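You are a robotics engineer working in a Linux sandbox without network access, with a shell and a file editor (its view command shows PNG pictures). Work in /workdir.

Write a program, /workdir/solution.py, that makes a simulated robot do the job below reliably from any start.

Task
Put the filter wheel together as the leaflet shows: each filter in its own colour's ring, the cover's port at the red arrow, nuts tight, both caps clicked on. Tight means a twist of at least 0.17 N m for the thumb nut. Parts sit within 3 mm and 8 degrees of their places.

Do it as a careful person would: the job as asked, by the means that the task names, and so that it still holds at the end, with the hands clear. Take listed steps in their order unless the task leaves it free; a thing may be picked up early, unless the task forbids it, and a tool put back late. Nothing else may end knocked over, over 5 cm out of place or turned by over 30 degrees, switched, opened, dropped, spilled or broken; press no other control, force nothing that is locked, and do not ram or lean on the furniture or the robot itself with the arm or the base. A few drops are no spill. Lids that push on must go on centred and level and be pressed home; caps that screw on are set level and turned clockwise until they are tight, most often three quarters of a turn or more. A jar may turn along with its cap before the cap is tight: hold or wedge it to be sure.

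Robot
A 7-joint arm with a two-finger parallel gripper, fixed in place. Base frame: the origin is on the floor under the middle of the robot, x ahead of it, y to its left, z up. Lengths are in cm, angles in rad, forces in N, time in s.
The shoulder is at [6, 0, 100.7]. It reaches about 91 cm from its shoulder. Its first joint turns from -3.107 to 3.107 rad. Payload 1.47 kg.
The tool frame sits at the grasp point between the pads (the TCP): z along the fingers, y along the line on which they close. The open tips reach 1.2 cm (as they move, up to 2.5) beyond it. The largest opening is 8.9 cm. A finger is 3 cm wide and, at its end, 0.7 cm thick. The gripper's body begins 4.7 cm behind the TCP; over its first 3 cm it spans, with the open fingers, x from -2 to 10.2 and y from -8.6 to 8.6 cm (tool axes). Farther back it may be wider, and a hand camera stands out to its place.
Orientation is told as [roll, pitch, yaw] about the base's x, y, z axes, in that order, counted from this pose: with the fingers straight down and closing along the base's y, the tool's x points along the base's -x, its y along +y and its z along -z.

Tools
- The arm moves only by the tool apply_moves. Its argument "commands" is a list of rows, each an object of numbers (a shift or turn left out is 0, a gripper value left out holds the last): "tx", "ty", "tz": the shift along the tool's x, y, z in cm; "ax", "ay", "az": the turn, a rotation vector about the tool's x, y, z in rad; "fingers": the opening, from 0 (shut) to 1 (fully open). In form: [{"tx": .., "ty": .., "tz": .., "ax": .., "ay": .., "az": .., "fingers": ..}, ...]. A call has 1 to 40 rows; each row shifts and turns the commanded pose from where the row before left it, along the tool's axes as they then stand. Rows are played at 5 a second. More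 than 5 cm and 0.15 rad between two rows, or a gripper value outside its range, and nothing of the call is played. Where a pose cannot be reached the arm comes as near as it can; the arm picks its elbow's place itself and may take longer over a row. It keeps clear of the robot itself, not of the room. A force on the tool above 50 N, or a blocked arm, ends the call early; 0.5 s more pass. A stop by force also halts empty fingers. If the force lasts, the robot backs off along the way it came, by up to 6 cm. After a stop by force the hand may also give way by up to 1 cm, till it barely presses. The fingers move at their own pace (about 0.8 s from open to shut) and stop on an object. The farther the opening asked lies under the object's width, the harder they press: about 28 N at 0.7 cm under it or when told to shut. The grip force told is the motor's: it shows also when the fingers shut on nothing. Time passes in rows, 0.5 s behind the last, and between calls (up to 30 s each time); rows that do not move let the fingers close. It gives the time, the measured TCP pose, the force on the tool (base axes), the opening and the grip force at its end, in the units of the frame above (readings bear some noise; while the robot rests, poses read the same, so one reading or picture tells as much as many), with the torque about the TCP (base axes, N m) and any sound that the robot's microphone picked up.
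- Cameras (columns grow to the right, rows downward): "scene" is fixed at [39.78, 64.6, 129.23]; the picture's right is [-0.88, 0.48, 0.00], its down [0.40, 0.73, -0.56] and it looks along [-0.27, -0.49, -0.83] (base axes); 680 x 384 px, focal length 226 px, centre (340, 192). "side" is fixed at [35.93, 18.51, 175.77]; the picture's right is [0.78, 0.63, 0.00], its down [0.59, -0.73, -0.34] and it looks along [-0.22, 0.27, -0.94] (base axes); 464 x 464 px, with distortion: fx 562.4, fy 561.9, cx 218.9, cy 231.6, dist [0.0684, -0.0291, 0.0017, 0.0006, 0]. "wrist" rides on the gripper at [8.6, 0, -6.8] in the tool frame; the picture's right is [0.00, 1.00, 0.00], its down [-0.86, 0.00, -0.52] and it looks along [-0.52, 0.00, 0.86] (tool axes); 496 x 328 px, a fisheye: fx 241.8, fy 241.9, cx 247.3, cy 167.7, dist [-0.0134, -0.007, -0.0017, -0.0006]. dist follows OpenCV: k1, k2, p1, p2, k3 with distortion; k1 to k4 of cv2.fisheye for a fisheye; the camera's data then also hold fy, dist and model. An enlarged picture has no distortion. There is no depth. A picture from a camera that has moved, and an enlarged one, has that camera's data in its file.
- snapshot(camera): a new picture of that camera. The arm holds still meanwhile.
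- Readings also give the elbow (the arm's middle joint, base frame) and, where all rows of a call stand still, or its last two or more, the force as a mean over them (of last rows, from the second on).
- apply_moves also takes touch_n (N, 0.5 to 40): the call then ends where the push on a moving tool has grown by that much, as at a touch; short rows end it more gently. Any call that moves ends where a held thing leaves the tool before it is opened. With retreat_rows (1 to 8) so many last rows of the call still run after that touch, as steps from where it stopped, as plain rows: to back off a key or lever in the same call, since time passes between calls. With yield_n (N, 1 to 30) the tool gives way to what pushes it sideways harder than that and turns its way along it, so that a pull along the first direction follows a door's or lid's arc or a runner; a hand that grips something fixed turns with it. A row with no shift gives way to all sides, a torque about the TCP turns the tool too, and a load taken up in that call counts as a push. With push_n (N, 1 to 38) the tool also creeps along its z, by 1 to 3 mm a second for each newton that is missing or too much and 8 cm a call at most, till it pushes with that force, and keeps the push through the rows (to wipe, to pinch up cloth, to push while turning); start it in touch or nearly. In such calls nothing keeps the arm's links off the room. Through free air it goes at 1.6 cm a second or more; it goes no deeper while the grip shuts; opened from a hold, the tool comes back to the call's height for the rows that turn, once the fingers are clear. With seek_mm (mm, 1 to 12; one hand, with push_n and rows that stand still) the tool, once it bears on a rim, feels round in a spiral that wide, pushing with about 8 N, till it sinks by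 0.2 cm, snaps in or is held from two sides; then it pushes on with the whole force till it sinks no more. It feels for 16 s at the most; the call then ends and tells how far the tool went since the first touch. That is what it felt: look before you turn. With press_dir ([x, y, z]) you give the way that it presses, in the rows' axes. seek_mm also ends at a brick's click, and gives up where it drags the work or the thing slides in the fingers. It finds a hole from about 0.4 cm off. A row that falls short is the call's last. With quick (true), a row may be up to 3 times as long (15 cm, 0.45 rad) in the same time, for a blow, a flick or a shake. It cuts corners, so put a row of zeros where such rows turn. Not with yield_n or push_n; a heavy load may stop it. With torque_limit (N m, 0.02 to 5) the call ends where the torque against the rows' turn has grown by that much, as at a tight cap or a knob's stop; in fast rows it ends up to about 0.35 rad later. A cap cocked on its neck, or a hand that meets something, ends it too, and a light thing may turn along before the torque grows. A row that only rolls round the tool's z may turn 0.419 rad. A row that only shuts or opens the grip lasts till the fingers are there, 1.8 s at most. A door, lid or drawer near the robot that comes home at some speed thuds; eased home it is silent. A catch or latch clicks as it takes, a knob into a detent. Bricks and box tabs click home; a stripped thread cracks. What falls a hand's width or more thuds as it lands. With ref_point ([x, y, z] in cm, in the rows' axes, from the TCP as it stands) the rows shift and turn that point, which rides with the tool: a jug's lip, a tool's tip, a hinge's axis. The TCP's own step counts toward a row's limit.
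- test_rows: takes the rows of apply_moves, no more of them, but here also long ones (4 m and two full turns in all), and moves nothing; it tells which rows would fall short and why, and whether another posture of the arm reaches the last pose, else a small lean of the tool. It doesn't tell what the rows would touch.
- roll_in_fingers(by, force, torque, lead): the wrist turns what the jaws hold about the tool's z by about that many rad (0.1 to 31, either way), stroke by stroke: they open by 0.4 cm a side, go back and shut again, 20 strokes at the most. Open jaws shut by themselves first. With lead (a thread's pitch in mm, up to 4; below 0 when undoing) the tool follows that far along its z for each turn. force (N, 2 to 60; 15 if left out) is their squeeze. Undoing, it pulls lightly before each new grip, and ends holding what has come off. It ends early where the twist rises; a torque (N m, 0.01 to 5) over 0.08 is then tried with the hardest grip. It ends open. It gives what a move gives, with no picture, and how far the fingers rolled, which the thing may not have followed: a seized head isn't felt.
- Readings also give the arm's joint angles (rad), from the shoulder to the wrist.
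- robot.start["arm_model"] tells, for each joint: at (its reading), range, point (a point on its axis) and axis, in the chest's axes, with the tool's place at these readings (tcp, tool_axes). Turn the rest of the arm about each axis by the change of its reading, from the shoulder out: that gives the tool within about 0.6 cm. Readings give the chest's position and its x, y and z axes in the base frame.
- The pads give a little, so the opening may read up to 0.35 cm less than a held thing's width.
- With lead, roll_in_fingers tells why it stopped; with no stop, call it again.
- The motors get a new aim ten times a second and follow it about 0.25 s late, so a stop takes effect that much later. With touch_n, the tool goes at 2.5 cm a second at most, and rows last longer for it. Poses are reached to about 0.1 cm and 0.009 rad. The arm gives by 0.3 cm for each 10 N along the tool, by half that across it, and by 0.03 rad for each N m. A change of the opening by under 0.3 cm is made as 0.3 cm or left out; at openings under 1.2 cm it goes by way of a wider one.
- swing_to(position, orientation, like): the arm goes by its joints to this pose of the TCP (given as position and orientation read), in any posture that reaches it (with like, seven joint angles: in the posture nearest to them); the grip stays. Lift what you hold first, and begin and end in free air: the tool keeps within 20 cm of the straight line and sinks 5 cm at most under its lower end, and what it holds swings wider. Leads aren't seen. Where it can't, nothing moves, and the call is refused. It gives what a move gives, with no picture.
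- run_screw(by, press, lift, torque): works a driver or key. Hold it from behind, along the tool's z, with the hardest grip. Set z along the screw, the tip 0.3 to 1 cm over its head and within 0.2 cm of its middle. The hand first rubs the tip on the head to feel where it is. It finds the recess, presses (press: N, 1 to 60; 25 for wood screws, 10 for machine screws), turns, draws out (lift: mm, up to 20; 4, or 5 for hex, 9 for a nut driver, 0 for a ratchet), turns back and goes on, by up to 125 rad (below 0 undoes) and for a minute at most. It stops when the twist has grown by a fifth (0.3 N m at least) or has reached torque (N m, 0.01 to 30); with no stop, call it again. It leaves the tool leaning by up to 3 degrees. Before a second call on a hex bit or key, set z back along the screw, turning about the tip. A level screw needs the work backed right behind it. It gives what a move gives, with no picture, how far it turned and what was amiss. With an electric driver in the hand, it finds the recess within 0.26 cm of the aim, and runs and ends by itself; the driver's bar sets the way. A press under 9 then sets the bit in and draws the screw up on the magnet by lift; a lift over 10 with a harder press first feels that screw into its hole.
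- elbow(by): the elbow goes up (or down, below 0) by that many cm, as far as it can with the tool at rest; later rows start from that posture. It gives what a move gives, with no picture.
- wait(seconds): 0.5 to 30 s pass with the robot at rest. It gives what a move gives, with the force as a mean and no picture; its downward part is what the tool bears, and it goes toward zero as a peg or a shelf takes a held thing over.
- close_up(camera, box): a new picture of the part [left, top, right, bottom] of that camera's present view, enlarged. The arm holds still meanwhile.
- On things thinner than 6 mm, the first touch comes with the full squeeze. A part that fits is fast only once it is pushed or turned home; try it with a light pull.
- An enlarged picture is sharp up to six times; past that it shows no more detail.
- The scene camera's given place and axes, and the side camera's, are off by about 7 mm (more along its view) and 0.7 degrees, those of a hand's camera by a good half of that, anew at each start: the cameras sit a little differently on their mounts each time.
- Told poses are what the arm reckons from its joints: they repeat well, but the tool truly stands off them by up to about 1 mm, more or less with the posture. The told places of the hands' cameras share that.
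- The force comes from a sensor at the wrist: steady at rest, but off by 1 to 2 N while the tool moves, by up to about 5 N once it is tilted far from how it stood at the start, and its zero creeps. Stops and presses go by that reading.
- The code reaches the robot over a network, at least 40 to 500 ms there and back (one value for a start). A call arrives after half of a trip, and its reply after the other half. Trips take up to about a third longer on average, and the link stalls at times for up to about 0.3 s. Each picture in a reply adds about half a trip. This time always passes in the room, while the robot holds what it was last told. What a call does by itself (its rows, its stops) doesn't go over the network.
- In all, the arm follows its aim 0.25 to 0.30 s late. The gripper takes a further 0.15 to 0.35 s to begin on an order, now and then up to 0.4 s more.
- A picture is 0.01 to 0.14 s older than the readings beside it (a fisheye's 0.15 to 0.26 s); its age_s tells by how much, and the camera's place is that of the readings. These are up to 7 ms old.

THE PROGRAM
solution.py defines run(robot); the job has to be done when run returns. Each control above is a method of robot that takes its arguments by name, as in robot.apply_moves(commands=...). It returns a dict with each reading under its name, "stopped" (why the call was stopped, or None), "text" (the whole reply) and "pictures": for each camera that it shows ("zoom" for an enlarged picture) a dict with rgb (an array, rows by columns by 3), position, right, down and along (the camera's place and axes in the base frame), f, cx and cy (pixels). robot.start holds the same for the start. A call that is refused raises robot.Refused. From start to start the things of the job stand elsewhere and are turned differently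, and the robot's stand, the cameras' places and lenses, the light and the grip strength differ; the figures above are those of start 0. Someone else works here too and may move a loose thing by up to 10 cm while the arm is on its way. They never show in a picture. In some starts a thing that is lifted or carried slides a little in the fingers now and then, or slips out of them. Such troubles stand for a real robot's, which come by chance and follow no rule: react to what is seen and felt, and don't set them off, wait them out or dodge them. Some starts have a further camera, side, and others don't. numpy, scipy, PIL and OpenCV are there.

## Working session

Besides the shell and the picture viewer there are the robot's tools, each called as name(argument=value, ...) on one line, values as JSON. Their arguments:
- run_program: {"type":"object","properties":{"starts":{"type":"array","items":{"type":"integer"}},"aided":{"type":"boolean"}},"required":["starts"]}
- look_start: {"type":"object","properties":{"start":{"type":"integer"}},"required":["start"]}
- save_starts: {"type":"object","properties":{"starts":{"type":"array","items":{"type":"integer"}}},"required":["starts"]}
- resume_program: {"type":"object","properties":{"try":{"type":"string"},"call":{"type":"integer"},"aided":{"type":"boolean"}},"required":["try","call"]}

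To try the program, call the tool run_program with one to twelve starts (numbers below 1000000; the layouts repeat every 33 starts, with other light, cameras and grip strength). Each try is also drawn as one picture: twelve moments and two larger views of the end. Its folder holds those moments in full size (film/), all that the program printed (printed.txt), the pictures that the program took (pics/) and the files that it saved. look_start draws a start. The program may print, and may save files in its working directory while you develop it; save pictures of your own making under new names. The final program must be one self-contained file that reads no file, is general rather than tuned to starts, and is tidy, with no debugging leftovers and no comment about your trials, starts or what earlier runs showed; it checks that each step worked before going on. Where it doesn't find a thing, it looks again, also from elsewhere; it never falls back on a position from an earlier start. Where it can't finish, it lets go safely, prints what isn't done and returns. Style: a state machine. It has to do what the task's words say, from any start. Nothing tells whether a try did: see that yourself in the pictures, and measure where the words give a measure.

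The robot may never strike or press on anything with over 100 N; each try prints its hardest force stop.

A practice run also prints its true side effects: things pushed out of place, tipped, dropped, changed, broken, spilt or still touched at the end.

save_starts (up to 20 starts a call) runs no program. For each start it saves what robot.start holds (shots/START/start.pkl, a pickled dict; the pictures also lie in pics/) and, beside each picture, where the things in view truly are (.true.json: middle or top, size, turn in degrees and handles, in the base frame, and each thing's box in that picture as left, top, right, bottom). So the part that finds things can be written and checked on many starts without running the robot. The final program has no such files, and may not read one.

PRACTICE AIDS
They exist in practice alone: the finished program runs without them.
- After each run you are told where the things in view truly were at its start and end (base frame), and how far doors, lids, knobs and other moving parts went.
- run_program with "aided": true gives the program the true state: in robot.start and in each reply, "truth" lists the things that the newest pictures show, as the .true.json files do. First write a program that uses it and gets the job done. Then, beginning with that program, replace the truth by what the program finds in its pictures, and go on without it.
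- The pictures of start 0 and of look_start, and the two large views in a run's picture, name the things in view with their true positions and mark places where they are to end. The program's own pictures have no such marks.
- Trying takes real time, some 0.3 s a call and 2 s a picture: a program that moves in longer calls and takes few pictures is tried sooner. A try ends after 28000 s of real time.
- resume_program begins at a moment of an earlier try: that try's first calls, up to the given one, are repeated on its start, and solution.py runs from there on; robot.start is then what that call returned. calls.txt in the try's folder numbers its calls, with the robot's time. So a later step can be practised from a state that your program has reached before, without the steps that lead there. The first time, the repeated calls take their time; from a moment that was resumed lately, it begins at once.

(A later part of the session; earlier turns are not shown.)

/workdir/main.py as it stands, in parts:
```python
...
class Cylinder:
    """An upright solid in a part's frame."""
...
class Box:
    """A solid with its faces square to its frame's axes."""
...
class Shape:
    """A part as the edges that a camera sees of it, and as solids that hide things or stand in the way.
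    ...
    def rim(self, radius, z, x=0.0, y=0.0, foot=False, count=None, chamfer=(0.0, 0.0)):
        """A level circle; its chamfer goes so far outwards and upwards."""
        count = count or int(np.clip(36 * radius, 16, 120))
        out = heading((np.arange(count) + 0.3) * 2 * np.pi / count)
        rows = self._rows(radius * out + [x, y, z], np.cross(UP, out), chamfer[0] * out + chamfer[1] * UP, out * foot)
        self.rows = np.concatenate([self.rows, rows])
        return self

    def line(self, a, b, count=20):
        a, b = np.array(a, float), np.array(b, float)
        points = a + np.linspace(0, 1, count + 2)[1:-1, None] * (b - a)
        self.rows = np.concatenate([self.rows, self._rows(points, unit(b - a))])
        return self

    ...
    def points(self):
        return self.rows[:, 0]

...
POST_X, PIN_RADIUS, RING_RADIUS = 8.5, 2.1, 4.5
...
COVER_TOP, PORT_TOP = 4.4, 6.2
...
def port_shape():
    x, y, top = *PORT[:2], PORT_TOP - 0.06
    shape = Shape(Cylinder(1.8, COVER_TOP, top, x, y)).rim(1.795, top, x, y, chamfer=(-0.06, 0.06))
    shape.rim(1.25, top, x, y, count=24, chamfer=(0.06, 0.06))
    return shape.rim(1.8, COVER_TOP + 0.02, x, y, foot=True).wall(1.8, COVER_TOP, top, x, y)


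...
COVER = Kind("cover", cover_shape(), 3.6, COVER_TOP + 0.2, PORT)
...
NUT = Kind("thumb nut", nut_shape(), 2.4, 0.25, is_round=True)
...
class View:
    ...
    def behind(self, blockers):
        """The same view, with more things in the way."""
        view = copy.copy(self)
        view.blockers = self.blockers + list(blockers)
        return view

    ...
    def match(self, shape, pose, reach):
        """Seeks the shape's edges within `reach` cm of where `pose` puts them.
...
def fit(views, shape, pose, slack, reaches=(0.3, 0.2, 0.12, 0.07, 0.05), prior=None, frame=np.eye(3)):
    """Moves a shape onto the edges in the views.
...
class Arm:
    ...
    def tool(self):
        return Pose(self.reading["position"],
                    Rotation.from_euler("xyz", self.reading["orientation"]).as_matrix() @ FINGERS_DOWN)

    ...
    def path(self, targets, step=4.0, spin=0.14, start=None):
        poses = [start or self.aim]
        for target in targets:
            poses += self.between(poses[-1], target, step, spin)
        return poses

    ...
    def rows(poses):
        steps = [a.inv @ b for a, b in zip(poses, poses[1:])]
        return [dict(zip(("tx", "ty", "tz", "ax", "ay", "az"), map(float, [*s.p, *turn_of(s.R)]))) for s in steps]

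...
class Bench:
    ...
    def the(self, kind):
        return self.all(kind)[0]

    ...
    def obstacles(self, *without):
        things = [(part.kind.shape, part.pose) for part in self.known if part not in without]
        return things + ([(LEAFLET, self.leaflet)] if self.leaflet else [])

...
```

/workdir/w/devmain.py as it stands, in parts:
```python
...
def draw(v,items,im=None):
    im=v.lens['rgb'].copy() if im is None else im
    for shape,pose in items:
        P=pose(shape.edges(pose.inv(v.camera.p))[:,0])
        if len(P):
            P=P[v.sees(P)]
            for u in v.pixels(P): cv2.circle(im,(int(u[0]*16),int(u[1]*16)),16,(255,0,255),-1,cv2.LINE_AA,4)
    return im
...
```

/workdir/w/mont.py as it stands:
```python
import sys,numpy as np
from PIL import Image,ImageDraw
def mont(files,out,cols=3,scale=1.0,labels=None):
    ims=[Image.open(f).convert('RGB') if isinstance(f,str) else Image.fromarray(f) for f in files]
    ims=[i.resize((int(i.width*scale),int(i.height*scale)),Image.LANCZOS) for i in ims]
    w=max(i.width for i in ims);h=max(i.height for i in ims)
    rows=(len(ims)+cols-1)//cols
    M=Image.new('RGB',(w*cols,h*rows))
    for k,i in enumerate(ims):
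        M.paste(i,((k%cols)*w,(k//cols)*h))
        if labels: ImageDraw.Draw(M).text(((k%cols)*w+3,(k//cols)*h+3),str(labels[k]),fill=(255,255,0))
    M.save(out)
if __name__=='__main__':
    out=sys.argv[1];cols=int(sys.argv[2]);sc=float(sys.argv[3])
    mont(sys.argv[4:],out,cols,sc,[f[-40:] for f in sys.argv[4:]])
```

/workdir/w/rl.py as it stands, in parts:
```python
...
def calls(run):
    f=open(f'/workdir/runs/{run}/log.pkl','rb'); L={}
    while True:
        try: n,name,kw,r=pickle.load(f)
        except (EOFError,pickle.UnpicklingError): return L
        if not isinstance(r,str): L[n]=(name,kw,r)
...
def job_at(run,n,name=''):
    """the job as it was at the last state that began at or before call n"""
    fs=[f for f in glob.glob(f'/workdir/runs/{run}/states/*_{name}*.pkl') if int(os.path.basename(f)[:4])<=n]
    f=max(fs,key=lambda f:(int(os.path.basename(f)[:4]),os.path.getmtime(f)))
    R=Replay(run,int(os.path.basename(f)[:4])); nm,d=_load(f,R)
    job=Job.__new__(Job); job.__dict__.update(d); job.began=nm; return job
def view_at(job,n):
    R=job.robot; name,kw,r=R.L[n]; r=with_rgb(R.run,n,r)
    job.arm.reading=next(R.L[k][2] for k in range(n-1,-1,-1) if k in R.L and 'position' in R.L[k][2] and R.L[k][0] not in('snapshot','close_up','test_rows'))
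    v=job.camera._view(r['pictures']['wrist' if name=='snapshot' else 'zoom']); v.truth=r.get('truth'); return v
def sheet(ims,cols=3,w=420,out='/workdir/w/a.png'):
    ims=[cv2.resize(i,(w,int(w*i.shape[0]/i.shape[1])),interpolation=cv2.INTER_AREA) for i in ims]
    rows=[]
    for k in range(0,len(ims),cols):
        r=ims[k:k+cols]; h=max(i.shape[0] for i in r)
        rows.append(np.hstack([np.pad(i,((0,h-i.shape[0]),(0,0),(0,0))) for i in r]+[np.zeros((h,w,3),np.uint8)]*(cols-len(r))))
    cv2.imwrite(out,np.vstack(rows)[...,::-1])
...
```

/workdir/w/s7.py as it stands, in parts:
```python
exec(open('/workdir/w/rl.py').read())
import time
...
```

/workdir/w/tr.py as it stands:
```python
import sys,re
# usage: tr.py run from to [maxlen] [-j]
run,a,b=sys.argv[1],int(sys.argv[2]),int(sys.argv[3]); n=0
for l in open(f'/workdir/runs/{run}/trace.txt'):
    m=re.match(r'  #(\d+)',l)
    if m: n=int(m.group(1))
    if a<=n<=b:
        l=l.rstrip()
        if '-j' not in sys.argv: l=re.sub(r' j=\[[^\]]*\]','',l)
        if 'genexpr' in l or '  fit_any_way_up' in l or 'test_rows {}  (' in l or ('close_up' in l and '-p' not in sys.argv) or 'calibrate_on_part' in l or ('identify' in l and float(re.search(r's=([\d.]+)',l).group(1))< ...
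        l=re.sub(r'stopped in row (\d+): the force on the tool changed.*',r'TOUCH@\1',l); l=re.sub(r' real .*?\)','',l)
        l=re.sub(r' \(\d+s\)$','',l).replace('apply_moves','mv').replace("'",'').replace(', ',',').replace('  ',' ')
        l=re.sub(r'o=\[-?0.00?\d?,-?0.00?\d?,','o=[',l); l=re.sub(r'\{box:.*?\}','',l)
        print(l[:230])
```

View /workdir/w/a.png

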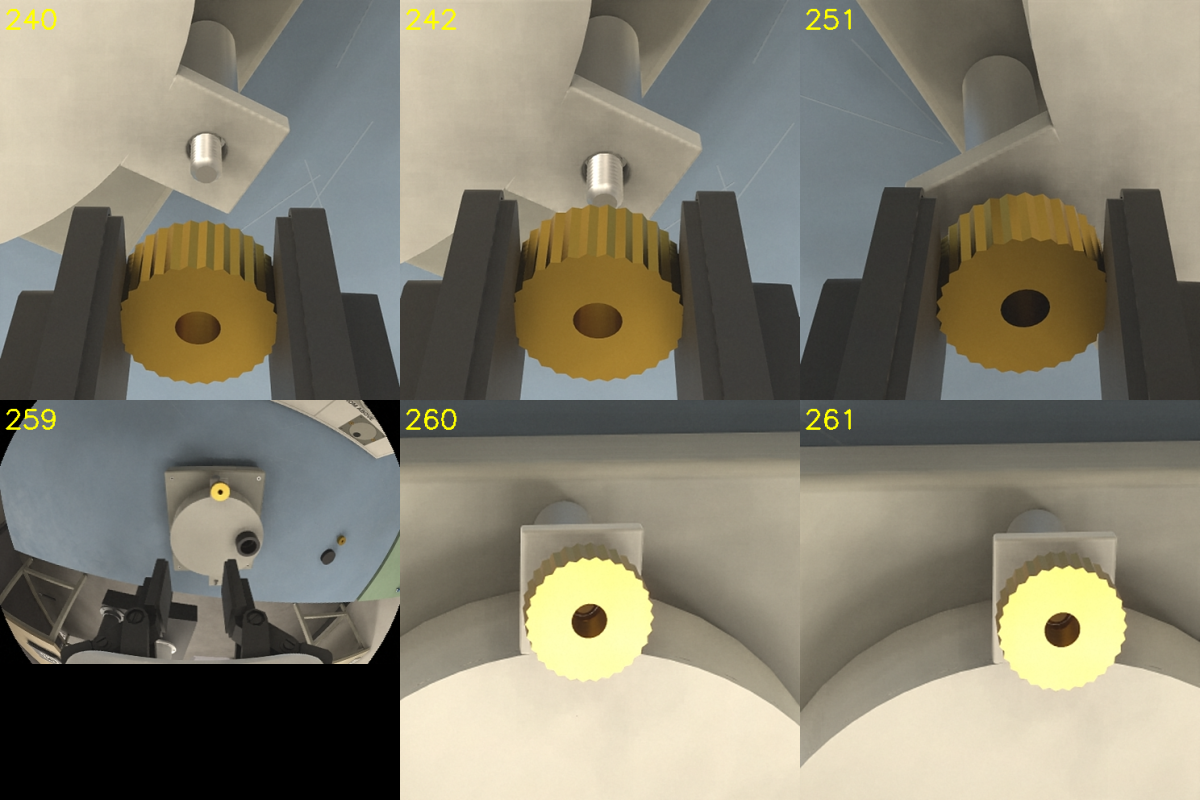

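```bash
cd /workdir; cat > w/tb.py <<'E'
import sys,re,subprocess
# troubles of a run, with call numbers
for run in sys.argv[1:]:
    n=0; st=''; out=[]
    for l in open(f'/workdir/runs/{run}/trace.txt'):
        m=re.match(r'  #(\d+)',l)
        if m: n=int(m.group(1))
        m=re.match(r'== (\w+) @\d+ \[(.*?)\]',l)
        if m:
            if m.group(1) in('TAMP','TURN_OVER') or (m.group(1)=='ALIGN' and st.split()[0]!='CARRY'): out.append(f'  @{n} {m.group(1)} after {st}')
            st=m.group(1)+' '+m.group(2)
        if l.startswith('!!'): out.append(f'  @{n} {st}: {l[11:80].strip()}')
        if l.startswith('END'): end=l.strip()
    print(run,end); print('\n'.join(out[:14]))
E
python3 w/tb.py $(cd runs; ls -d 021_*)
```

```text
021_start2 END real 2540s calls 364

021_start31 END real 2503s calls 409
  @228 CARRY filter 6: the part has slipped out of the fingers
021_start34 END real 2029s calls 311

021_start36 END real 2652s calls 498
  @57 READ_DISC : the disc is not where it was
  @71 READ_DISC : the disc is not where it was
  @85 READ_DISC : the disc is not where it was
  @99 READ_DISC : the disc is not where it was
  @113 READ_DISC : the disc is not where it was
  @127 READ_DISC : the disc is not where it was
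  @141 READ_DISC : the disc is not where it was
  @174 CARRY disc onto the shaft: the part has slipped out of the fingers
  @184 SEARCH disc onto the shaft: the disc's brass ring does not show
  @190 GRASP disc onto the shaft: the part is not where it was
  @199 SEARCH disc onto the shaft: the disc's brass ring does not show
  @232 ALIGN after INSERT shaft cap
021_start40 END real 5053s calls 743
  @250 ALIGN after START_NUT thumb nut 1
  @252 ALIGN thumb nut 1: the arm did not get there: stopped in row 30: the force on the tool c
  @254 RECOVER thumb nut 1: the part has slipped out of the fingers
  @388 SEARCH thumb nut 1: the part is not to be found
  @524 SEARCH thumb nut 1: the part is not to be found
  @665 SEARCH thumb nut 1: the part is not to be found
  @726 APPROACH thumb nut 1: no way to reach both the part and its seat
  @729 APPROACH thumb nut 1: no way to reach both the part and its seat
  @732 APPROACH thumb nut 1: no way to reach both the part and its seat
  @735 APPROACH thumb nut 1: no way to reach both the part and its seat
  @738 APPROACH thumb nut 1: no way to reach both the part and its seat
  @741 APPROACH thumb nut 1: no way to reach both the part and its seat
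021_start42 END real 912s calls 193
  @37 READ_DISC : the disc is not where it was
  @51 READ_DISC : the disc is not where it was
  @65 READ_DISC : the disc is not where it was
  @79 READ_DISC : the disc is not where it was
  @93 READ_DISC : the disc is not where it was
  @107 READ_DISC : the disc is not where it was
  @121 READ_DISC : the disc is not where it was
  @135 READ_DISC : the disc is not where it was
  @149 READ_DISC : the disc is not where it was
  @163 READ_DISC : the disc is not where it was
  @177 READ_DISC : the disc is not where it was
  @191 READ_DISC : the disc is not where it was
021_start46 END real 2700s calls 368
  @88 ALIGN after INSERT shaft cap
  @195 CARRY filter 6: the part has slipped out of the fingers
021_start47 END real 2562s calls 402
  @179 TAMP after CHECK filter 4
  @191 GRASP filter 5: the part is not where it was
  @267 ALIGN thumb nut 1: the seat is not where it was
021_start54 END real 2336s calls 381
  @278 ALIGN thumb nut 2: the seat is not where it was
  @346 GRASP dust cap: the part has slipped out of the fingers
021_start59 END real 2364s calls 338

021_start62 END real 2696s calls 427
  @65 ALIGN after INSERT disc onto the shaft
  @82 CARRY shaft cap: the part has slipped out of the fingers
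  @150 CARRY filter 2: the part has slipped out of the fingers
  @259 CARRY cover: the part has slipped out of the fingers
  @383 BRING_NEARER dust cap: the part has slipped out of the fingers
021_start8 END real 2342s calls 399
  @93 ALIGN after INSERT shaft cap
  @105 TAMP after CHECK shaft cap
  @252 CARRY cover: the part has slipped out of the fingers
```

```bash
cd /workdir; cat > w/tt.py <<'E'
exec(open('/workdir/w/rl.py').read())
# usage: tt.py run from to name... : truth of the things, when it changes
run,a,b=sys.argv[1],int(sys.argv[2]),int(sys.argv[3]); L=calls(run); last=None
for n in range(a,b+1):
    t=L[n][2].get('truth') if n in L else None
    if t:
        s=[(x['name'].split()[-1],x.get('centre'),x.get('yaw'),x.get('tilt')) for x in t if any(k in x['name'] for k in sys.argv[4:])]
        if s!=last: print(n,str(s).replace("'",'').replace(', ',','))
        last=s
E
python3 w/tr.py 021_start36 170 236 -p | cut -c1-170 | grep -v "mv\[4\] t="; python3 w/tt.py 021_start36 168 215 disc; python3 w/tt.py 021_start36 225 236 shaft disc
```

```text
 #170 close_up  
   confirm DISC s=0.92 n=479 p=[-6.14 37.77 74.11] yaw=39.6 tilt=0.000
 #171 mv[8] {touch_n: 5.0} t=398.0 p=[-6.15,37.8,77.47] o=[-1.927] F=[-0.16,-0.18,0.61] w=3.6/0.1 
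 #172 mv[2] t=399.7 p=[-6.15,37.8,77.47] o=[-1.927] F=[-0.09,-0.24,0.82] w=2.4/27.5 
 #173 mv[4] {touch_n: 7.0} t=401.1 p=[-6.12,37.73,78.47] o=[-1.927] F=[-0.3,-0.2,-1.0] w=2.4/26.6 
== CARRY @173 [disc onto the shaft] hold=[-0.02 -0.  3.36] [-0.  0.  -2.62]
 #174 mv[25] t=403.6 p=[-2.74,43.26,79.46] o=[-1.526] F=[-0.5,-0.3,0.7] w=1.39/0.0 [stopped in row 6: the held thing left the tool; the commanded pose is now the measured
!! TROUBLE the part has slipped out of the fingers
== RECOVER @174 [disc onto the shaft]
 #175 mv[2] t=405.2 p=[-2.71,43.26,79.46] o=[-1.527] F=[-0.16,-0.16,0.85] w=3.6/0.1 
 #176 mv[8] t=407.5 p=[-2.77,43.25,88.39] o=[-1.527] F=[-0.02,-0.29,0.81] w=3.6/0.1 
== APPROACH @176 [disc onto the shaft]
== SEARCH @176 [disc onto the shaft]
 #178 mv[8] t=410.8 p=[-2.71,43.21,100.12] o=[-1.021] F=[-0.1,-0.6,0.82] w=3.6/0.1 
 #179 snapshot {} 
   find_large DISC s=0.90 n=587 p=[-5.39 39.32 74.06] yaw=45.1 tilt=0.000
 #180 close_up  
   find_large DISC s=0.91 n=587 p=[-5.29 39.3 74.12] yaw=45.3 tilt=0.000
 #182 mv[8] t=414.6 p=[-5.28,39.31,88.37] o=[-0.627] F=[-0.44,0.05,0.47] w=3.6/0.1 
 #183 close_up  
   confirm DISC s=0.88 n=587 p=[-5.3 39.33 74.11] yaw=45.2 tilt=0.000
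 #184 close_up  
!! TROUBLE the discs brass ring does not show
== RECOVER @184 [disc onto the shaft]
== APPROACH @185 [disc onto the shaft]
 #187 mv[14] t=421.3 p=[-5.3,39.31,88.44] o=[-1.999] F=[-0.19,-0.03,0.43] w=3.6/0.0 
 #188 close_up  
   confirm DISC s=0.96 n=587 p=[-5.3 39.33 74.12] yaw=45.2 tilt=0.000
== GRASP @188 [disc onto the shaft]
 #189 mv[25] {touch_n: 5.0} t=427.2 p=[-5.29,39.31,78.14] o=[-1.999] F=[-0.23,0.09,0.74] w=3.6/0.0 
 #190 close_up  
   confirm DISC s=0.12 n=477 p=[-5.14 39.4 74.19] yaw=45.7 tilt=0.000
   confirm DISC s=0.16 n=457 p=[-5.77 38.73 73.81] yaw=46.1 tilt=0.000
!! TROUBLE the part is not where it was
== RECOVER @190 [disc onto the shaft]
 #191 mv[9] t=437.9 p=[-5.31,39.28,88.43] o=[-1.999] F=[-0.1,-0.24,0.75] w=3.6/0.1 
== APPROACH @191 [disc onto the shaft]
== SEARCH @191 [disc onto the shaft]
 #193 mv[12] t=442.1 p=[-5.25,39.35,100.09] o=[-0.93] F=[-0.16,-0.08,0.78] w=3.6/0.0 
 #194 snapshot {} 
   find_large DISC s=0.91 n=587 p=[ 0.69 39.74 74.12] yaw=45.3 tilt=0.000
 #195 close_up  
   find_large DISC s=0.85 n=587 p=[ 0.79 39.74 74.17] yaw=45.4 tilt=0.000
 #197 mv[8] t=445.4 p=[0.79,39.7,88.38] o=[-0.766] F=[0.13,0.32,0.44] w=3.6/0.1 
 #198 close_up  
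   confirm DISC s=0.88 n=587 p=[ 0.77 39.74 74.13] yaw=45.4 tilt=0.000
 #199 close_up  
!! TROUBLE the discs brass ring does not show
== RECOVER @199 [disc onto the shaft]
== APPROACH @200 [disc onto the shaft]
 #202 mv[13] t=453.5 p=[0.75,39.73,88.38] o=[-1.997] F=[-0.06,0.03,0.73] w=3.6/0.0 
 #203 close_up  
   confirm DISC s=0.97 n=587 p=[ 0.77 39.74 74.13] yaw=45.4 tilt=0.000
== GRASP @203 [disc onto the shaft]
 #204 mv[25] {touch_n: 5.0} t=459.7 p=[0.8,39.7,78.15] o=[-1.997] F=[-0.16,0.01,0.77] w=3.6/0.1 
 #205 close_up  
   confirm DISC s=0.93 n=477 p=[ 0.76 39.75 74.13] yaw=45.4 tilt=0.000
 #206 mv[8] {touch_n: 5.0} t=463.7 p=[0.76,39.77,77.47] o=[-1.997] F=[-0.29,0.02,0.72] w=3.6/0.1 
 #207 mv[2] t=465.4 p=[0.76,39.76,77.46] o=[-1.997] F=[-0.28,-0.01,0.93] w=2.36/25.2 
 #208 mv[4] {touch_n: 7.0} t=466.8 p=[0.82,39.74,78.46] o=[-1.997] F=[-0.4,0.1,-1.3] w=2.36/26.2 
== CARRY @208 [disc onto the shaft] hold=[0.  0.  3.33] [-0.  -0.  -2.79]
 #209 mv[22] t=473.1 p=[17.96,58.72,87.8] o=[-0.265] F=[0.05,0.09,-1.04] w=2.36/26.3 
== ALIGN @209 [disc onto the shaft] hold=[0.  0.  3.33] [-0.  -0.  -2.79]
 #210 close_up  
   measure_hold DISC s=0.88 n=437 p=[17.94 58.71 84.46] yaw=144.8 tilt=0.002
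   measure_seat BASE s=0.67 n=148 p=[17.89 58.66 74.12] yaw=84.8 tilt=0.000
 #211 mv[9] {touch_n: 5.0} t=475.9 p=[17.91,58.69,85.83] o=[-0.265] F=[-0.31,0.29,-1.09] w=2.36/25.6 
 #212 close_up  
   measure_hold DISC s=0.88 n=437 p=[17.9 58.68 82.49] yaw=144.8 tilt=0.002
   measure_seat BASE s=0.70 n=175 p=[17.89 58.67 74.08] yaw=84.8 tilt=0.000
 #213 mv[6] {touch_n: 5.0} t=478.1 p=[17.91,58.65,84.93] o=[-0.265] F=[-0.27,0.39,-1.15] w=2.36/26.1 
== INSERT @213 [disc onto the shaft] hold=[ 0.01 -0.01 3.34] [-0.  -0.  -2.79]
 #214 mv[24] {touch_n: 8.0} t=483.7 p=[17.91,58.74,81.84] o=[-0.265] F=[-0.2,-0.3,0.7] w=2.36/26.0 [TOUCH@24
 #215 mv[2] t=485.2 p=[17.91,58.74,81.84] o=[-0.265] F=[-0.23,0.29,0.81] w=3.13/0.0 
== CHECK @215 [disc onto the shaft]
 #216 mv[7] t=487.2 p=[17.91,58.69,84.87] o=[-0.265] F=[-0.25,0.22,0.82] w=3.13/0.0 
 #217 close_up  
   find_on_seat DISC s=0.90 n=481 p=[17.9 58.73 78.51] yaw=144.9 tilt=0.002
== FINISH_STEP @217 [disc onto the shaft]
== APPROACH @217 [shaft cap]
 #219 mv[21] t=495.5 p=[29.3,53.79,88.43] o=[-2.622] F=[-0.3,0.18,0.67] w=3.13/0.0 
 #220 close_up  
   confirm SHAFT_CAP s=0.99 n=83 p=[29.68 53.82 74.15] yaw=0.0 tilt=0.000
== GRASP @220 [shaft cap]
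 #221 mv[26] {touch_n: 5.0} t=501.7 p=[29.62,53.8,77.44] o=[-2.622] F=[-0.25,0.16,0.85] w=3.13/0.1 
 #222 close_up  
   confirm SHAFT_CAP s=0.99 n=84 p=[29.65 53.83 74.12] yaw=-0.0 tilt=0.000
 #223 mv[8] {touch_n: 5.0} t=505.3 p=[29.64,53.8,76.78] o=[-2.622] F=[-0.43,0.28,0.84] w=3.13/0.0 
 #224 mv[2] t=506.9 p=[29.64,53.81,76.79] o=[-2.622] F=[-0.44,0.24,0.84] w=1.96/25.2 
 #225 mv[4] {touch_n: 7.0} t=508.4 p=[29.64,53.8,77.79] o=[-2.622] F=[-0.3,0.0,0.8] w=1.96/24.6 
== CARRY @225 [shaft cap] hold=[0.02 0.  2.67] [-0.  -0.  -2.62]
 #226 mv[15] t=512.4 p=[17.9,58.72,86.54] o=[-2.536] F=[-0.36,0.24,0.86] w=1.96/24.3 
== ALIGN @226 [shaft cap] hold=[0.02 0.  2.67] [-0.  -0.  -2.62]
 #227 close_up  
   measure_hold SHAFT_CAP s=0.89 n=54 p=[17.92 58.73 83.88] yaw=4.9 tilt=0.004
   measure_seat DISC s=0.95 n=190 p=[17.88 58.7 78.52] yaw=144.8 tilt=0.000
 #228 mv[7] {touch_n: 5.0} t=514.9 p=[17.86,58.71,85.2] o=[-2.536] F=[-0.46,0.2,1.01] w=1.96/24.1 
 #229 close_up  
   measure_hold SHAFT_CAP s=0.91 n=54 p=[17.89 58.72 82.56] yaw=5.0 tilt=0.004
   measure_seat DISC s=0.94 n=131 p=[17.91 58.73 78.53] yaw=144.8 tilt=0.000
 #230 mv[6] {touch_n: 5.0} t=517.0 p=[17.87,58.72,84.35] o=[-2.536] F=[-0.4,0.23,0.99] w=1.96/24.5 
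== INSERT @230 [shaft cap] hold=[ 0.03 -0.  2.64] [-0.  -0.  -2.62]
 #231 mv[9] {touch_n: 5.0} t=519.0 p=[17.86,58.7,83.78] o=[-2.536] F=[-0.3,-0.1,0.7] w=1.96/24.9 [TOUCH@7
 #232 mv[9] t=521.5 p=[17.89,58.7,86.7] o=[-2.536] F=[-0.45,0.16,0.76] w=1.96/24.7 
== ALIGN @232 [shaft cap] hold=[ 0.03 -0.  2.64] [-0.  -0.  -2.62]
 #233 close_up  
   measure_hold SHAFT_CAP s=0.87 n=54 p=[17.92 58.72 84.05] yaw=4.9 tilt=0.004
   measure_seat DISC s=0.96 n=199 p=[17.92 58.72 78.54] yaw=144.8 tilt=0.000
 #234 mv[7] {touch_n: 5.0} t=523.9 p=[17.94,58.74,85.36] o=[-2.536] F=[-0.37,0.23,0.75] w=1.96/25.0 
 #235 close_up  
   measure_hold SHAFT_CAP s=0.85 n=54 p=[17.97 58.76 82.72] yaw=5.0 tilt=0.003
   measure_seat DISC s=0.96 n=139 p=[17.92 58.72 78.51] yaw=144.8 tilt=0.000
 #236 mv[6] {touch_n: 5.0} t=526.0 p=[17.92,58.71,84.42] o=[-2.536] F=[-0.59,0.17,0.88] w=1.96/24.6 
== INSERT @236 [shaft cap] hold=[ 0.04 -0.  2.64] [-0.  -0.  -2.62]
168 [(disc,[-6.1,37.8,75.0],-21.0,0)]
172 [(disc,[-6.2,37.8,75.0],-21.0,0)]
173 [(disc,[-6.1,37.7,76.0],-21.0,0)]
174 [(disc,[-5.3,39.4,75.0],-15.0,0)]
189 [(disc,[0.8,39.8,75.0],-15.0,0)]
207 [(disc,[0.7,39.8,75.0],-15.0,0)]
208 [(disc,[0.8,39.8,76.0],-15.0,0)]
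209 [(disc,[18.0,58.7,85.3],85.0,0)]
211 [(disc,[17.9,58.7,83.4],85.0,0)]
213 [(disc,[17.9,58.7,82.5],85.0,0)]
214 [(disc,[17.9,58.7,79.4],85.0,0)]
225 [(disc,[17.9,58.7,79.4],85.0,0),(cap,[29.7,53.8,75.6],80.0,0)]
226 [(disc,[17.9,58.7,79.4],85.0,0),(cap,[17.9,58.8,84.3],85.0,0)]
228 [(disc,[17.9,58.7,79.4],85.0,0),(cap,[17.9,58.7,83.0],85.0,0)]
230 [(disc,[17.9,58.7,79.4],85.0,0),(cap,[17.9,58.8,82.2],85.0,0)]
231 [(disc,[17.9,58.7,79.4],85.0,0),(cap,[17.9,58.7,81.6],85.0,0)]
232 [(disc,[17.9,58.7,79.4],85.0,0),(cap,[17.9,58.7,84.5],85.0,0)]
234 [(disc,[17.9,58.7,79.4],85.0,0),(cap,[18.0,58.8,83.2],85.0,0)]
236 [(disc,[17.9,58.7,79.4],85.0,0),(cap,[17.9,58.7,82.2],85.0,0)]
```

```bash
cd /workdir; for a in "021_start46 85 98" "021_start8 90 112" "021_start62 61 74" "021_start47 172 184"; do echo "--- $a"; python3 w/tr.py $a | cut -c1-190 | grep -v "measure_\|== ALIGN"; done; python3 w/tt.py 021_start46 84 98 shaft;  python3 w/tt.py 021_start8 89 112 shaft; python3 w/tt.py 021_start62 61 74 disc base
```

```text
--- 021_start46 85 98
 #85 mv[4] {touch_n: 5.0} t=178.8 p=[37.13,53.18,84.38] o=[-2.309] F=[-0.36,-0.01,0.5] w=2.0/22.7 
 #86 mv[4] {touch_n: 5.0} t=180.3 p=[37.17,53.25,84.4] o=[-2.309] F=[-0.31,0.01,0.46] w=2.0/22.9 
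== INSERT @86 [shaft cap] hold=[ 0.01 -0.  2.69] [-0.  0.  -2.27]
 #87 mv[9] {touch_n: 5.0} t=182.3 p=[37.18,53.25,83.92] o=[-2.309] F=[-1.0,-0.3,0.9] w=2.0/23.1 [TOUCH@7
 #88 mv[9] t=184.8 p=[37.29,53.2,86.59] o=[-2.309] F=[-0.65,-0.03,0.23] w=2.0/23.1 
 #90 mv[7] {touch_n: 5.0} t=187.2 p=[37.26,53.15,85.35] o=[-2.309] F=[-0.03,0.14,0.51] w=2.0/23.1 
 #92 mv[6] {touch_n: 5.0} t=189.4 p=[37.17,53.18,84.4] o=[-2.309] F=[-0.44,0.11,0.46] w=2.0/22.2 
== INSERT @92 [shaft cap] hold=[ 0.01 -0.  2.68] [ 0.  0.  -2.27]
 #93 mv[9] {touch_n: 5.0} t=192.1 p=[37.15,53.23,83.37] o=[-2.309] F=[-0.5,-0.1,1.0] w=2.0/22.9 [TOUCH@9
== PRESS @93 [shaft cap] hold=[ 0.01 -0.  2.68] [ 0.  0.  -2.27]
 #94 mv[9] {touch_n: 15} t=194.6 p=[37.13,53.22,83.2] o=[-2.307] F=[-3.7,-5.6,13.9] w=2.0/22.6 [heard: snap]
 #95 mv[2] t=196.4 p=[37.13,53.22,83.2] o=[-2.307] F=[-0.56,0.29,0.2] w=2.74/0.0 
== CHECK @95 [shaft cap]
 #96 mv[7] t=198.5 p=[37.14,53.17,86.17] o=[-2.307] F=[-0.61,0.07,0.47] w=2.74/0.0 
   find_on_seat SHAFT_CAP s=0.89 n=84 p=[37.14 53.21 80.61] yaw=17.9 tilt=0.006
== FINISH_STEP @97 [shaft cap]
== APPROACH @97 [filter 1]
--- 021_start8 90 112
 #91 mv[6] {touch_n: 5.0} t=216.5 p=[18.07,53.37,84.51] o=[-2.293] F=[0.21,-0.07,-0.27] w=1.96/27.6 
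== INSERT @91 [shaft cap] hold=[-0.01 -0.01 2.65] [ 0.  0.  -2.27]
 #92 mv[9] {touch_n: 5.0} t=218.6 p=[18.02,53.37,84.02] o=[-2.293] F=[0.0,-0.5,0.4] w=1.96/28.0 [TOUCH@6
 #93 mv[9] t=221.2 p=[18.09,53.41,86.73] o=[-2.293] F=[0.55,-0.12,-0.09] w=1.96/27.5 
 #95 mv[7] {touch_n: 5.0} t=224.0 p=[18.1,53.4,85.41] o=[-2.293] F=[0.16,-0.17,-0.27] w=1.96/27.1 
 #97 mv[6] {touch_n: 5.0} t=226.6 p=[18.12,53.4,84.55] o=[-2.293] F=[0.17,0.07,-0.14] w=1.96/27.2 
 #98 mv[4] {touch_n: 5.0} t=228.2 p=[18.12,53.41,84.55] o=[-2.293] F=[0.24,-0.04,-0.03] w=1.96/27.8 
 #99 mv[4] {touch_n: 5.0} t=229.8 p=[18.12,53.41,84.55] o=[-2.293] F=[0.24,-0.04,-0.06] w=1.96/27.6 
 #100 mv[4] {touch_n: 5.0} t=231.4 p=[18.12,53.41,84.55] o=[-2.293] F=[0.24,-0.01,-0.07] w=1.96/27.5 
== INSERT @100 [shaft cap] hold=[-0.  -0.02 2.63] [ 0.  0.  -2.27]
 #101 mv[10] {touch_n: 5.0} t=234.3 p=[18.02,53.37,83.5] o=[-2.293] F=[0.0,-0.5,0.4] w=1.96/28.2 [TOUCH@10
== PRESS @101 [shaft cap] hold=[-0.  -0.02 2.63] [ 0.  0.  -2.27]
 #102 mv[9] {touch_n: 15} t=236.6 p=[18.03,53.35,83.39] o=[-2.293] F=[-0.3,-2.8,1.7] w=1.96/27.8 [heard: snap,TOUCH@7
 #103 mv[2] t=238.2 p=[18.06,53.41,83.37] o=[-2.295] F=[0.19,-0.83,0.18] w=2.68/0.1 
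== CHECK @103 [shaft cap]
 #104 mv[6] t=240.2 p=[17.99,53.34,86.41] o=[-2.295] F=[0.36,-0.04,0.03] w=2.68/0.1 
   find_on_seat SHAFT_CAP s=0.93 n=84 p=[18.06 53.38 80.85] yaw=58.3 tilt=0.001
== TAMP @105 [shaft cap]
 #106 mv[6] t=243.1 p=[18.12,53.41,86.19] o=[-2.295] F=[0.17,-0.02,-0.12] w=2.68/0.1 
 #107 mv[2] t=245.0 p=[18.12,53.42,86.2] o=[-2.295] F=[0.15,-0.02,-0.13] w=0.0/22.5 
 #108 mv[23] {touch_n: 28} t=250.4 p=[18.12,53.49,84.17] o=[-2.293] F=[-0.7,-11.5,23.9] w=0.0/21.9 
 #109 mv[6] t=252.4 p=[18.12,53.42,85.27] o=[-2.295] F=[0.21,-0.19,0.08] w=0.0/22.5 
 #110 mv[2] t=254.2 p=[18.12,53.42,85.26] o=[-2.295] F=[0.22,-0.18,0.0] w=2.68/0.2 
== CHECK @110 [shaft cap]
 #111 mv[5] t=256.0 p=[18.12,53.45,86.43] o=[-2.295] F=[0.35,-0.21,-0.06] w=2.68/0.1 
   find_on_seat SHAFT_CAP s=0.94 n=84 p=[18.06 53.37 80.78] yaw=58.3 tilt=0.007
== FINISH_STEP @112 [shaft cap]
== APPROACH @112 [filter 1]
--- 021_start62 61 74
 #61 mv[9] {touch_n: 5.0} t=138.2 p=[25.22,51.28,85.74] o=[-2.782] F=[-0.06,-0.15,-1.77] w=2.39/25.4 
 #63 mv[6] {touch_n: 5.0} t=140.7 p=[25.24,51.31,84.88] o=[-2.782] F=[0.14,-0.06,-1.81] w=2.39/25.3 
== INSERT @63 [disc onto the shaft] hold=[-0.  0.  3.33] [0.  0.  2.44]
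 #64 mv[24] {touch_n: 8.0} t=146.2 p=[25.23,51.3,81.98] o=[-2.784] F=[-0.4,-0.7,0.4] w=2.39/25.3 [TOUCH@23
 #65 mv[14] t=149.7 p=[25.23,51.31,87.14] o=[-2.784] F=[-0.26,-0.21,-1.64] w=2.39/24.7 
 #67 mv[7] {touch_n: 5.0} t=152.4 p=[25.19,51.29,85.81] o=[-2.784] F=[-0.01,-0.01,-1.96] w=2.39/24.8 
 #69 mv[6] {touch_n: 5.0} t=154.9 p=[25.19,51.32,84.92] o=[-2.782] F=[-0.13,-0.17,-1.87] w=2.39/24.8 
== INSERT @69 [disc onto the shaft] hold=[0.  0.  3.33] [0.  0.  2.44]
 #70 mv[24] {touch_n: 8.0} t=160.4 p=[25.19,51.3,81.94] o=[-2.782] F=[0.2,-1.0,0.3] w=2.39/25.3 [TOUCH@24
 #71 mv[2] t=162.0 p=[25.19,51.3,81.94] o=[-2.782] F=[0.0,-0.37,-0.02] w=3.04/0.1 
== CHECK @71 [disc onto the shaft]
 #72 mv[6] t=163.9 p=[25.21,51.29,84.75] o=[-2.782] F=[0.01,-0.23,0.19] w=3.04/0.0 
   find_on_seat DISC s=0.98 n=474 p=[25.2 51.34 78.5 ] yaw=60.6 tilt=0.002
== FINISH_STEP @73 [disc onto the shaft]
== APPROACH @73 [shaft cap]
--- 021_start47 172 184
 #172 mv[7] {touch_n: 5.0} t=369.1 p=[23.18,41.73,83.52] o=[-0.011,-0.002,-1.215] F=[-0.25,0.47,-0.35] w=2.79/25.0 
 #173 mv[4] {touch_n: 5.0} t=370.5 p=[23.17,41.75,83.41] o=[-0.011,-0.002,-1.215] F=[-0.25,0.38,-0.39] w=2.79/24.9 
 #175 mv[6] {touch_n: 5.0} t=372.4 p=[23.22,41.72,82.51] o=[-0.011,-0.002,-1.215] F=[-0.02,0.2,-0.56] w=2.79/25.4 
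== INSERT @175 [filter 4] hold=[-0.01 0.01 2.95] [-0.01 -0.01 -1.22]
 #176 mv[8] {touch_n: 5.0} t=374.8 p=[23.24,41.71,81.61] o=[-0.011,-0.002,-1.215] F=[0.1,-0.3,0.2] w=2.79/25.1 [TOUCH@8
 #177 mv[2] t=376.1 p=[23.24,41.71,81.61] o=[-0.011,-0.002,-1.215] F=[-0.1,0.19,-0.19] w=3.48/0.1 
== CHECK @177 [filter 4]
 #178 mv[6] t=377.9 p=[23.24,41.68,84.55] o=[-0.011,-0.002,-1.215] F=[-0.18,0.27,-0.13] w=3.48/0.1 
   find_on_seat FILTER s=0.79 n=98 p=[23.2 41.72 78.73] yaw=60.1 tilt=0.014
   find_on_seat FILTER s=0.87 n=102 p=[23.16 41.89 78.95] yaw=60.1 tilt=0.011
== TAMP @179 [filter 4]
 #180 mv[6] t=382.9 p=[23.21,41.71,84.46] o=[-1.215] F=[0.01,0.3,-0.17] w=3.48/0.0 
 #181 mv[2] t=384.6 p=[23.22,41.71,84.46] o=[-1.215] F=[0.0,0.36,-0.18] w=0.0/22.8 
 #182 mv[23] {touch_n: 8} t=388.8 p=[23.18,41.71,82.4] o=[-1.215] F=[0.1,-0.2,0.6] w=0.0/23.0 [TOUCH@18
 #183 mv[5] t=390.4 p=[23.2,41.67,83.48] o=[-1.215] F=[-0.07,0.37,-0.32] w=0.0/22.6 
 #184 mv[2] t=392.4 p=[23.2,41.67,83.48] o=[-1.215] F=[0.0,0.47,-0.37] w=3.48/0.1 
== CHECK @184 [filter 4]
84 [(cap,[37.1,53.2,82.2],63.0,0)]
86 [(cap,[37.2,53.3,82.2],63.0,0)]
87 [(cap,[37.1,53.3,81.7],63.0,0)]
88 [(cap,[37.2,53.2,84.4],63.0,0)]
90 [(cap,[37.2,53.2,83.1],63.0,0)]
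92 [(cap,[37.2,53.2,82.2],63.0,0)]
93 [(cap,[37.1,53.2,81.1],63.0,0)]
94 [(cap,[37.1,53.2,81.0],63.0,0)]
89 [(cap,[18.1,53.3,83.1],21.0,0)]
91 [(cap,[18.1,53.3,82.2],21.0,0)]
92 [(cap,[18.1,53.4,81.7],21.0,0)]
93 [(cap,[18.1,53.4,84.4],21.0,0)]
95 [(cap,[18.1,53.4,83.1],21.0,0)]
97 [(cap,[18.2,53.4,82.2],21.0,0)]
101 [(cap,[18.1,53.3,81.1],21.0,0)]
102 [(cap,[18.1,53.3,81.0],21.0,0)]
108 [(cap,[18.1,53.3,81.0],21.0,1)]
109 [(cap,[18.1,53.3,81.0],21.0,0)]
61 [(base,[25.2,51.2,78.6],1.0,0),(disc,[25.2,51.3,83.3],1.0,0)]
62 [(base,[25.2,51.2,78.6],1.0,0),(disc,[25.1,51.3,83.3],1.0,0)]
63 [(base,[25.2,51.2,78.6],1.0,0),(disc,[25.2,51.3,82.4],1.0,0)]
64 [(base,[25.2,51.2,78.6],1.0,0),(disc,[25.2,51.3,79.5],1.0,0)]
65 [(base,[25.2,51.2,78.6],1.0,0),(disc,[25.2,51.3,84.7],1.0,0)]
67 [(base,[25.2,51.2,78.6],1.0,0),(disc,[25.1,51.2,83.4],1.0,0)]
69 [(base,[25.2,51.2,78.6],1.0,0),(disc,[25.1,51.3,82.5],1.0,0)]
70 [(base,[25.2,51.2,78.6],1.0,0),(disc,[25.1,51.3,79.5],1.0,0)]
71 [(base,[25.2,51.2,78.6],1.0,0),(disc,[25.1,51.3,79.4],1.0,0)]
```

```bash
cd /workdir; grep -h "measure_seat COVER" runs/021_*/trace.txt | awk '{print $3,$4}' | sort | tr '\n' ';'; echo; python3 w/tr.py 021_start47 263 268 | cut -c1-170; python3 w/tr.py 021_start54 274 279 | cut -c1-170; cat > /tmp/a.py <<'E'
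exec(open('/workdir/w/rl.py').read())
ims=[]
for run,n in (('021_start47',267),('021_start54',278)):
    job=job_at(run,n-1,'align'); L=job.robot.L
    for k in (n-2,n):
        if L[k][0]!='close_up': continue
        v=view_at(job,k); c=job.bench.the(COVER)
        v=v.behind([(NUT.shape,v.tool@job.hold)]).behind(job.bench.obstacles(c))
        ims.append(draw(v,[(COVER.shape,c.pose)]))
sheet(ims,4,320)
E
python3 /tmp/a.py
```

```text
s=0.33 n=30;s=0.44 n=48;s=0.48 n=50;s=0.52 n=42;s=0.55 n=31;s=0.56 n=45;s=0.61 n=44;s=0.62 n=58;s=0.65 n=48;s=0.66 n=47;s=0.66 n=50;s=0.66 n=53;s=0.67 n=52;s=0.67 n=55;s=0.68 n=38;s=0.68 n=56;s=0.70 n=54;s=0.72 n=32;s=0.72 n=39;s=0.72 n=43;s=0.72 n=50;s=0.72 n=53;s=0.73 n=52;s=0.75 n=36;s=0.75 n=44;s=0.76 n=45;s=0.77 n=30;s=0.78 n=32;s=0.78 n=37;s=0.79 n=52;s=0.81 n=36;s=0.82 n=38;s=0.82 n=45;s=0.83 n=36;s=0.83 n=52;s=0.84 n=38;s=0.84 n=50;s=0.85 n=39;s=0.85 n=39;s=0.85 n=47;s=0.85 n=78;s=0.86 n=51;s=0.86 n=73;s=0.90 n=103;s=0.90 n=50;s=0.90 n=69;s=0.91 n=103;s=0.91 n=111;s=0.91 n=53;s=0.91 n=95;s=0.91 n=99;s=0.92 n=37;s=0.94 n=52;s=0.94 n=72;s=0.94 n=78;s=0.95 n=104;s=0.95 n=38;s=0.95 n=78;s=0.95 n=85;s=0.95 n=88;s=0.96 n=101;s=0.96 n=101;s=0.96 n=73;s=0.96 n=76;s=0.97 n=102;s=0.97 n=103;
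 #263 mv[7] {touch_n: 5.0} t=611.4 p=[44.51,51.17,76.84] o=[-0.523] F=[-0.52,0.39,-0.86] w=3.57/0.0 
 #264 mv[2] t=612.9 p=[44.51,51.17,76.84] o=[-0.523] F=[-0.51,0.44,-0.81] w=2.4/26.0 
 #265 mv[4] {touch_n: 7.0} t=614.3 p=[44.49,51.19,77.8] o=[-0.523] F=[-0.7,0.5,-1.3] w=2.4/26.0 
== CARRY @265 [thumb nut 1] hold=[-0.03 0.  2.66] [-0.  -0.  -0.52]
 #266 mv[15] t=618.4 p=[31.72,46.43,88.58] o=[0.377] F=[-0.87,0.64,-1.1] w=2.4/26.2 
== ALIGN @266 [thumb nut 1] hold=[-0.03 0.  2.66] [-0.  -0.  -0.52]
   measure_hold NUT s=0.99 n=99 p=[31.73 46.45 85.9 ] yaw=51.5 tilt=0.005
   measure_seat COVER s=0.48 n=50 p=[23.34 46.22 78.12] yaw=1.5 tilt=0.000
!! TROUBLE the seat is not where it was
== RECOVER @267 [thumb nut 1] hold=[-0.03 0.01 2.68] [ 0.  -0.  -0.52]
 #274 mv[4] {touch_n: 7.0} t=732.0 p=[31.62,55.33,77.81] o=[-0.52] F=[-0.3,-0.1,-0.2] w=2.35/25.4 
== CARRY @274 [thumb nut 2] hold=[-0.03 -0.  2.77] [ 0.  -0.  -0.52]
 #275 mv[14] t=736.3 p=[19.54,55.61,88.57] o=[0.594] F=[-0.21,-0.3,-0.19] w=2.35/24.9 
== ALIGN @275 [thumb nut 2] hold=[-0.03 -0.  2.77] [ 0.  -0.  -0.52]
   measure_hold NUT s=1.00 n=97 p=[19.57 55.63 85.8 ] yaw=63.8 tilt=0.001
   measure_seat COVER s=0.67 n=55 p=[14.58 48.73 78.02] yaw=-126.1 tilt=0.000
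 #277 mv[7] {touch_n: 5.0} t=738.7 p=[19.53,55.67,87.3] o=[0.594] F=[-0.29,-0.16,-0.17] w=2.35/25.0 
   measure_hold NUT s=0.98 n=97 p=[19.56 55.69 84.53] yaw=63.8 tilt=0.002
   measure_seat COVER s=0.44 n=48 p=[14.52 48.77 78.1 ] yaw=-126.0 tilt=0.000
!! TROUBLE the seat is not where it was
== RECOVER @278 [thumb nut 2] hold=[-0.04 -0.  2.77] [ 0.  -0.  -0.52]
```

View /workdir/w/a.png

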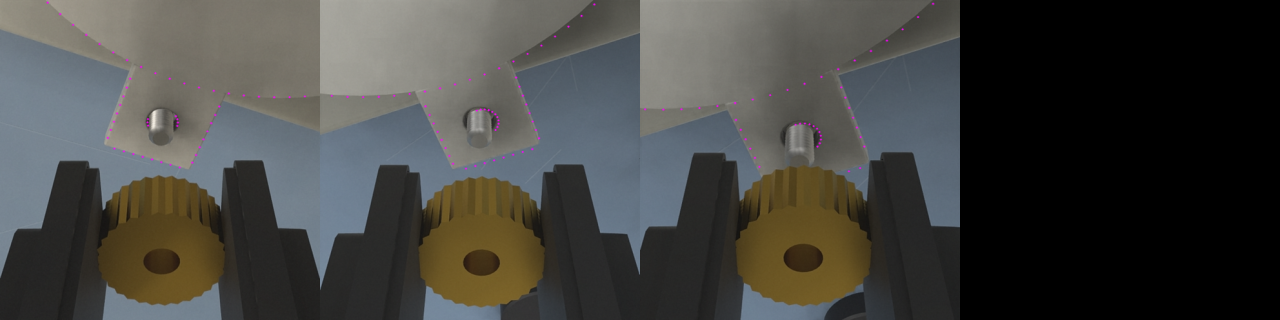

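```bash
cd /workdir; cat > w/s8.py <<'E'
exec(open('/workdir/w/rl.py').read())
import re
V=[]
for run in sorted(glob.glob('/workdir/runs/021_*')):
    run=os.path.basename(run); n=0; st=None
    for l in open(f'/workdir/runs/{run}/trace.txt'):
        m=re.match(r'  #(\d+)',l)
        if m: n=int(m.group(1))
        m=re.match(r'== (\w+) @(\d+)',l)
        if m: st=int(m.group(2))
        if 'measure_seat COVER' in l:
            job=job_at(run,st,'align'); v=view_at(job,n); c=job.bench.the(COVER)
            V.append((run,n,v.behind([(NUT.shape,v.tool@job.hold)]).behind(job.bench.obstacles(c)),c.pose))
V=V[::2]+V[1::6]
def mk(w,e,hole,dz=0,R=7.245):
    shape = Shape(Cylinder(7.25, 0, COVER_TOP), Box((-9.7, -1.17, COVER_TOP - 0.4), (9.7, 1.17, COVER_TOP))).rim(R,COVER_TOP)
    shape.rows=shape.rows[np.abs(shape.points[:,1])>1.3]
    for side in (-1, 1):
        shape.rim(hole, COVER_TOP, side * POST_X, count=24)
        ear = [(side * x, y, COVER_TOP-dz) for x, y in ((7.3, -w), (e, -w), (e, w), (7.3, w))]
        for a, b in zip(ear, ear[1:]): shape.line(a, b, 8)
    return shape+port_shape()
def ev(sh):
    r=[fit([v],sh,p,(0.2, 0.2, 0.06, 0, 0,.002),(0.25, 0.15, 0.08, 0.05)) for _,_,v,p in V]
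    return f'{np.mean([x.score for x in r]):.3f} {np.mean([x.support for x in r]):.3f} {np.sort([x.support for x in r])[:4]}'
print('old',ev(COVER.shape))
for a in ((1.17,9.7,.385),(1.2,9.7,.385),(1.14,9.7,.385),(1.17,9.67,.385),(1.17,9.73,.385),(1.17,9.7,.36),(1.17,9.7,.41),(1.17,9.7,.44),(1.2,9.7,.41,.03),(1.17,9.67,.41,0,7.22)): print(a,ev(mk(*a)))
E
python3 w/s8.py
```

```text
old 0.595 0.740 [0.31 0.48 0.53 0.62]
(1.17, 9.7, 0.385) 0.623 0.764 [0.42 0.51 0.55 0.58]
(1.2, 9.7, 0.385) 0.636 0.776 [0.41 0.52 0.53 0.58]
(1.14, 9.7, 0.385) 0.585 0.753 [0.39 0.54 0.56 0.57]
(1.17, 9.67, 0.385) 0.645 0.786 [0.23 0.49 0.56 0.59]
(1.17, 9.73, 0.385) 0.593 0.736 [0.44 0.51 0.52 0.53]
(1.17, 9.7, 0.36) 0.607 0.761 [0.39 0.56 0.59 0.62]
(1.17, 9.7, 0.41) 0.649 0.796 [0.29 0.68 0.68 0.68]
(1.17, 9.7, 0.44) 0.630 0.789 [0.32 0.59 0.66 0.68]
(1.2, 9.7, 0.41, 0.03) 0.673 0.786 [0.28 0.57 0.57 0.62]
(1.17, 9.67, 0.41, 0, 7.22) 0.640 0.805 [0.39 0.65 0.67 0.67]
```

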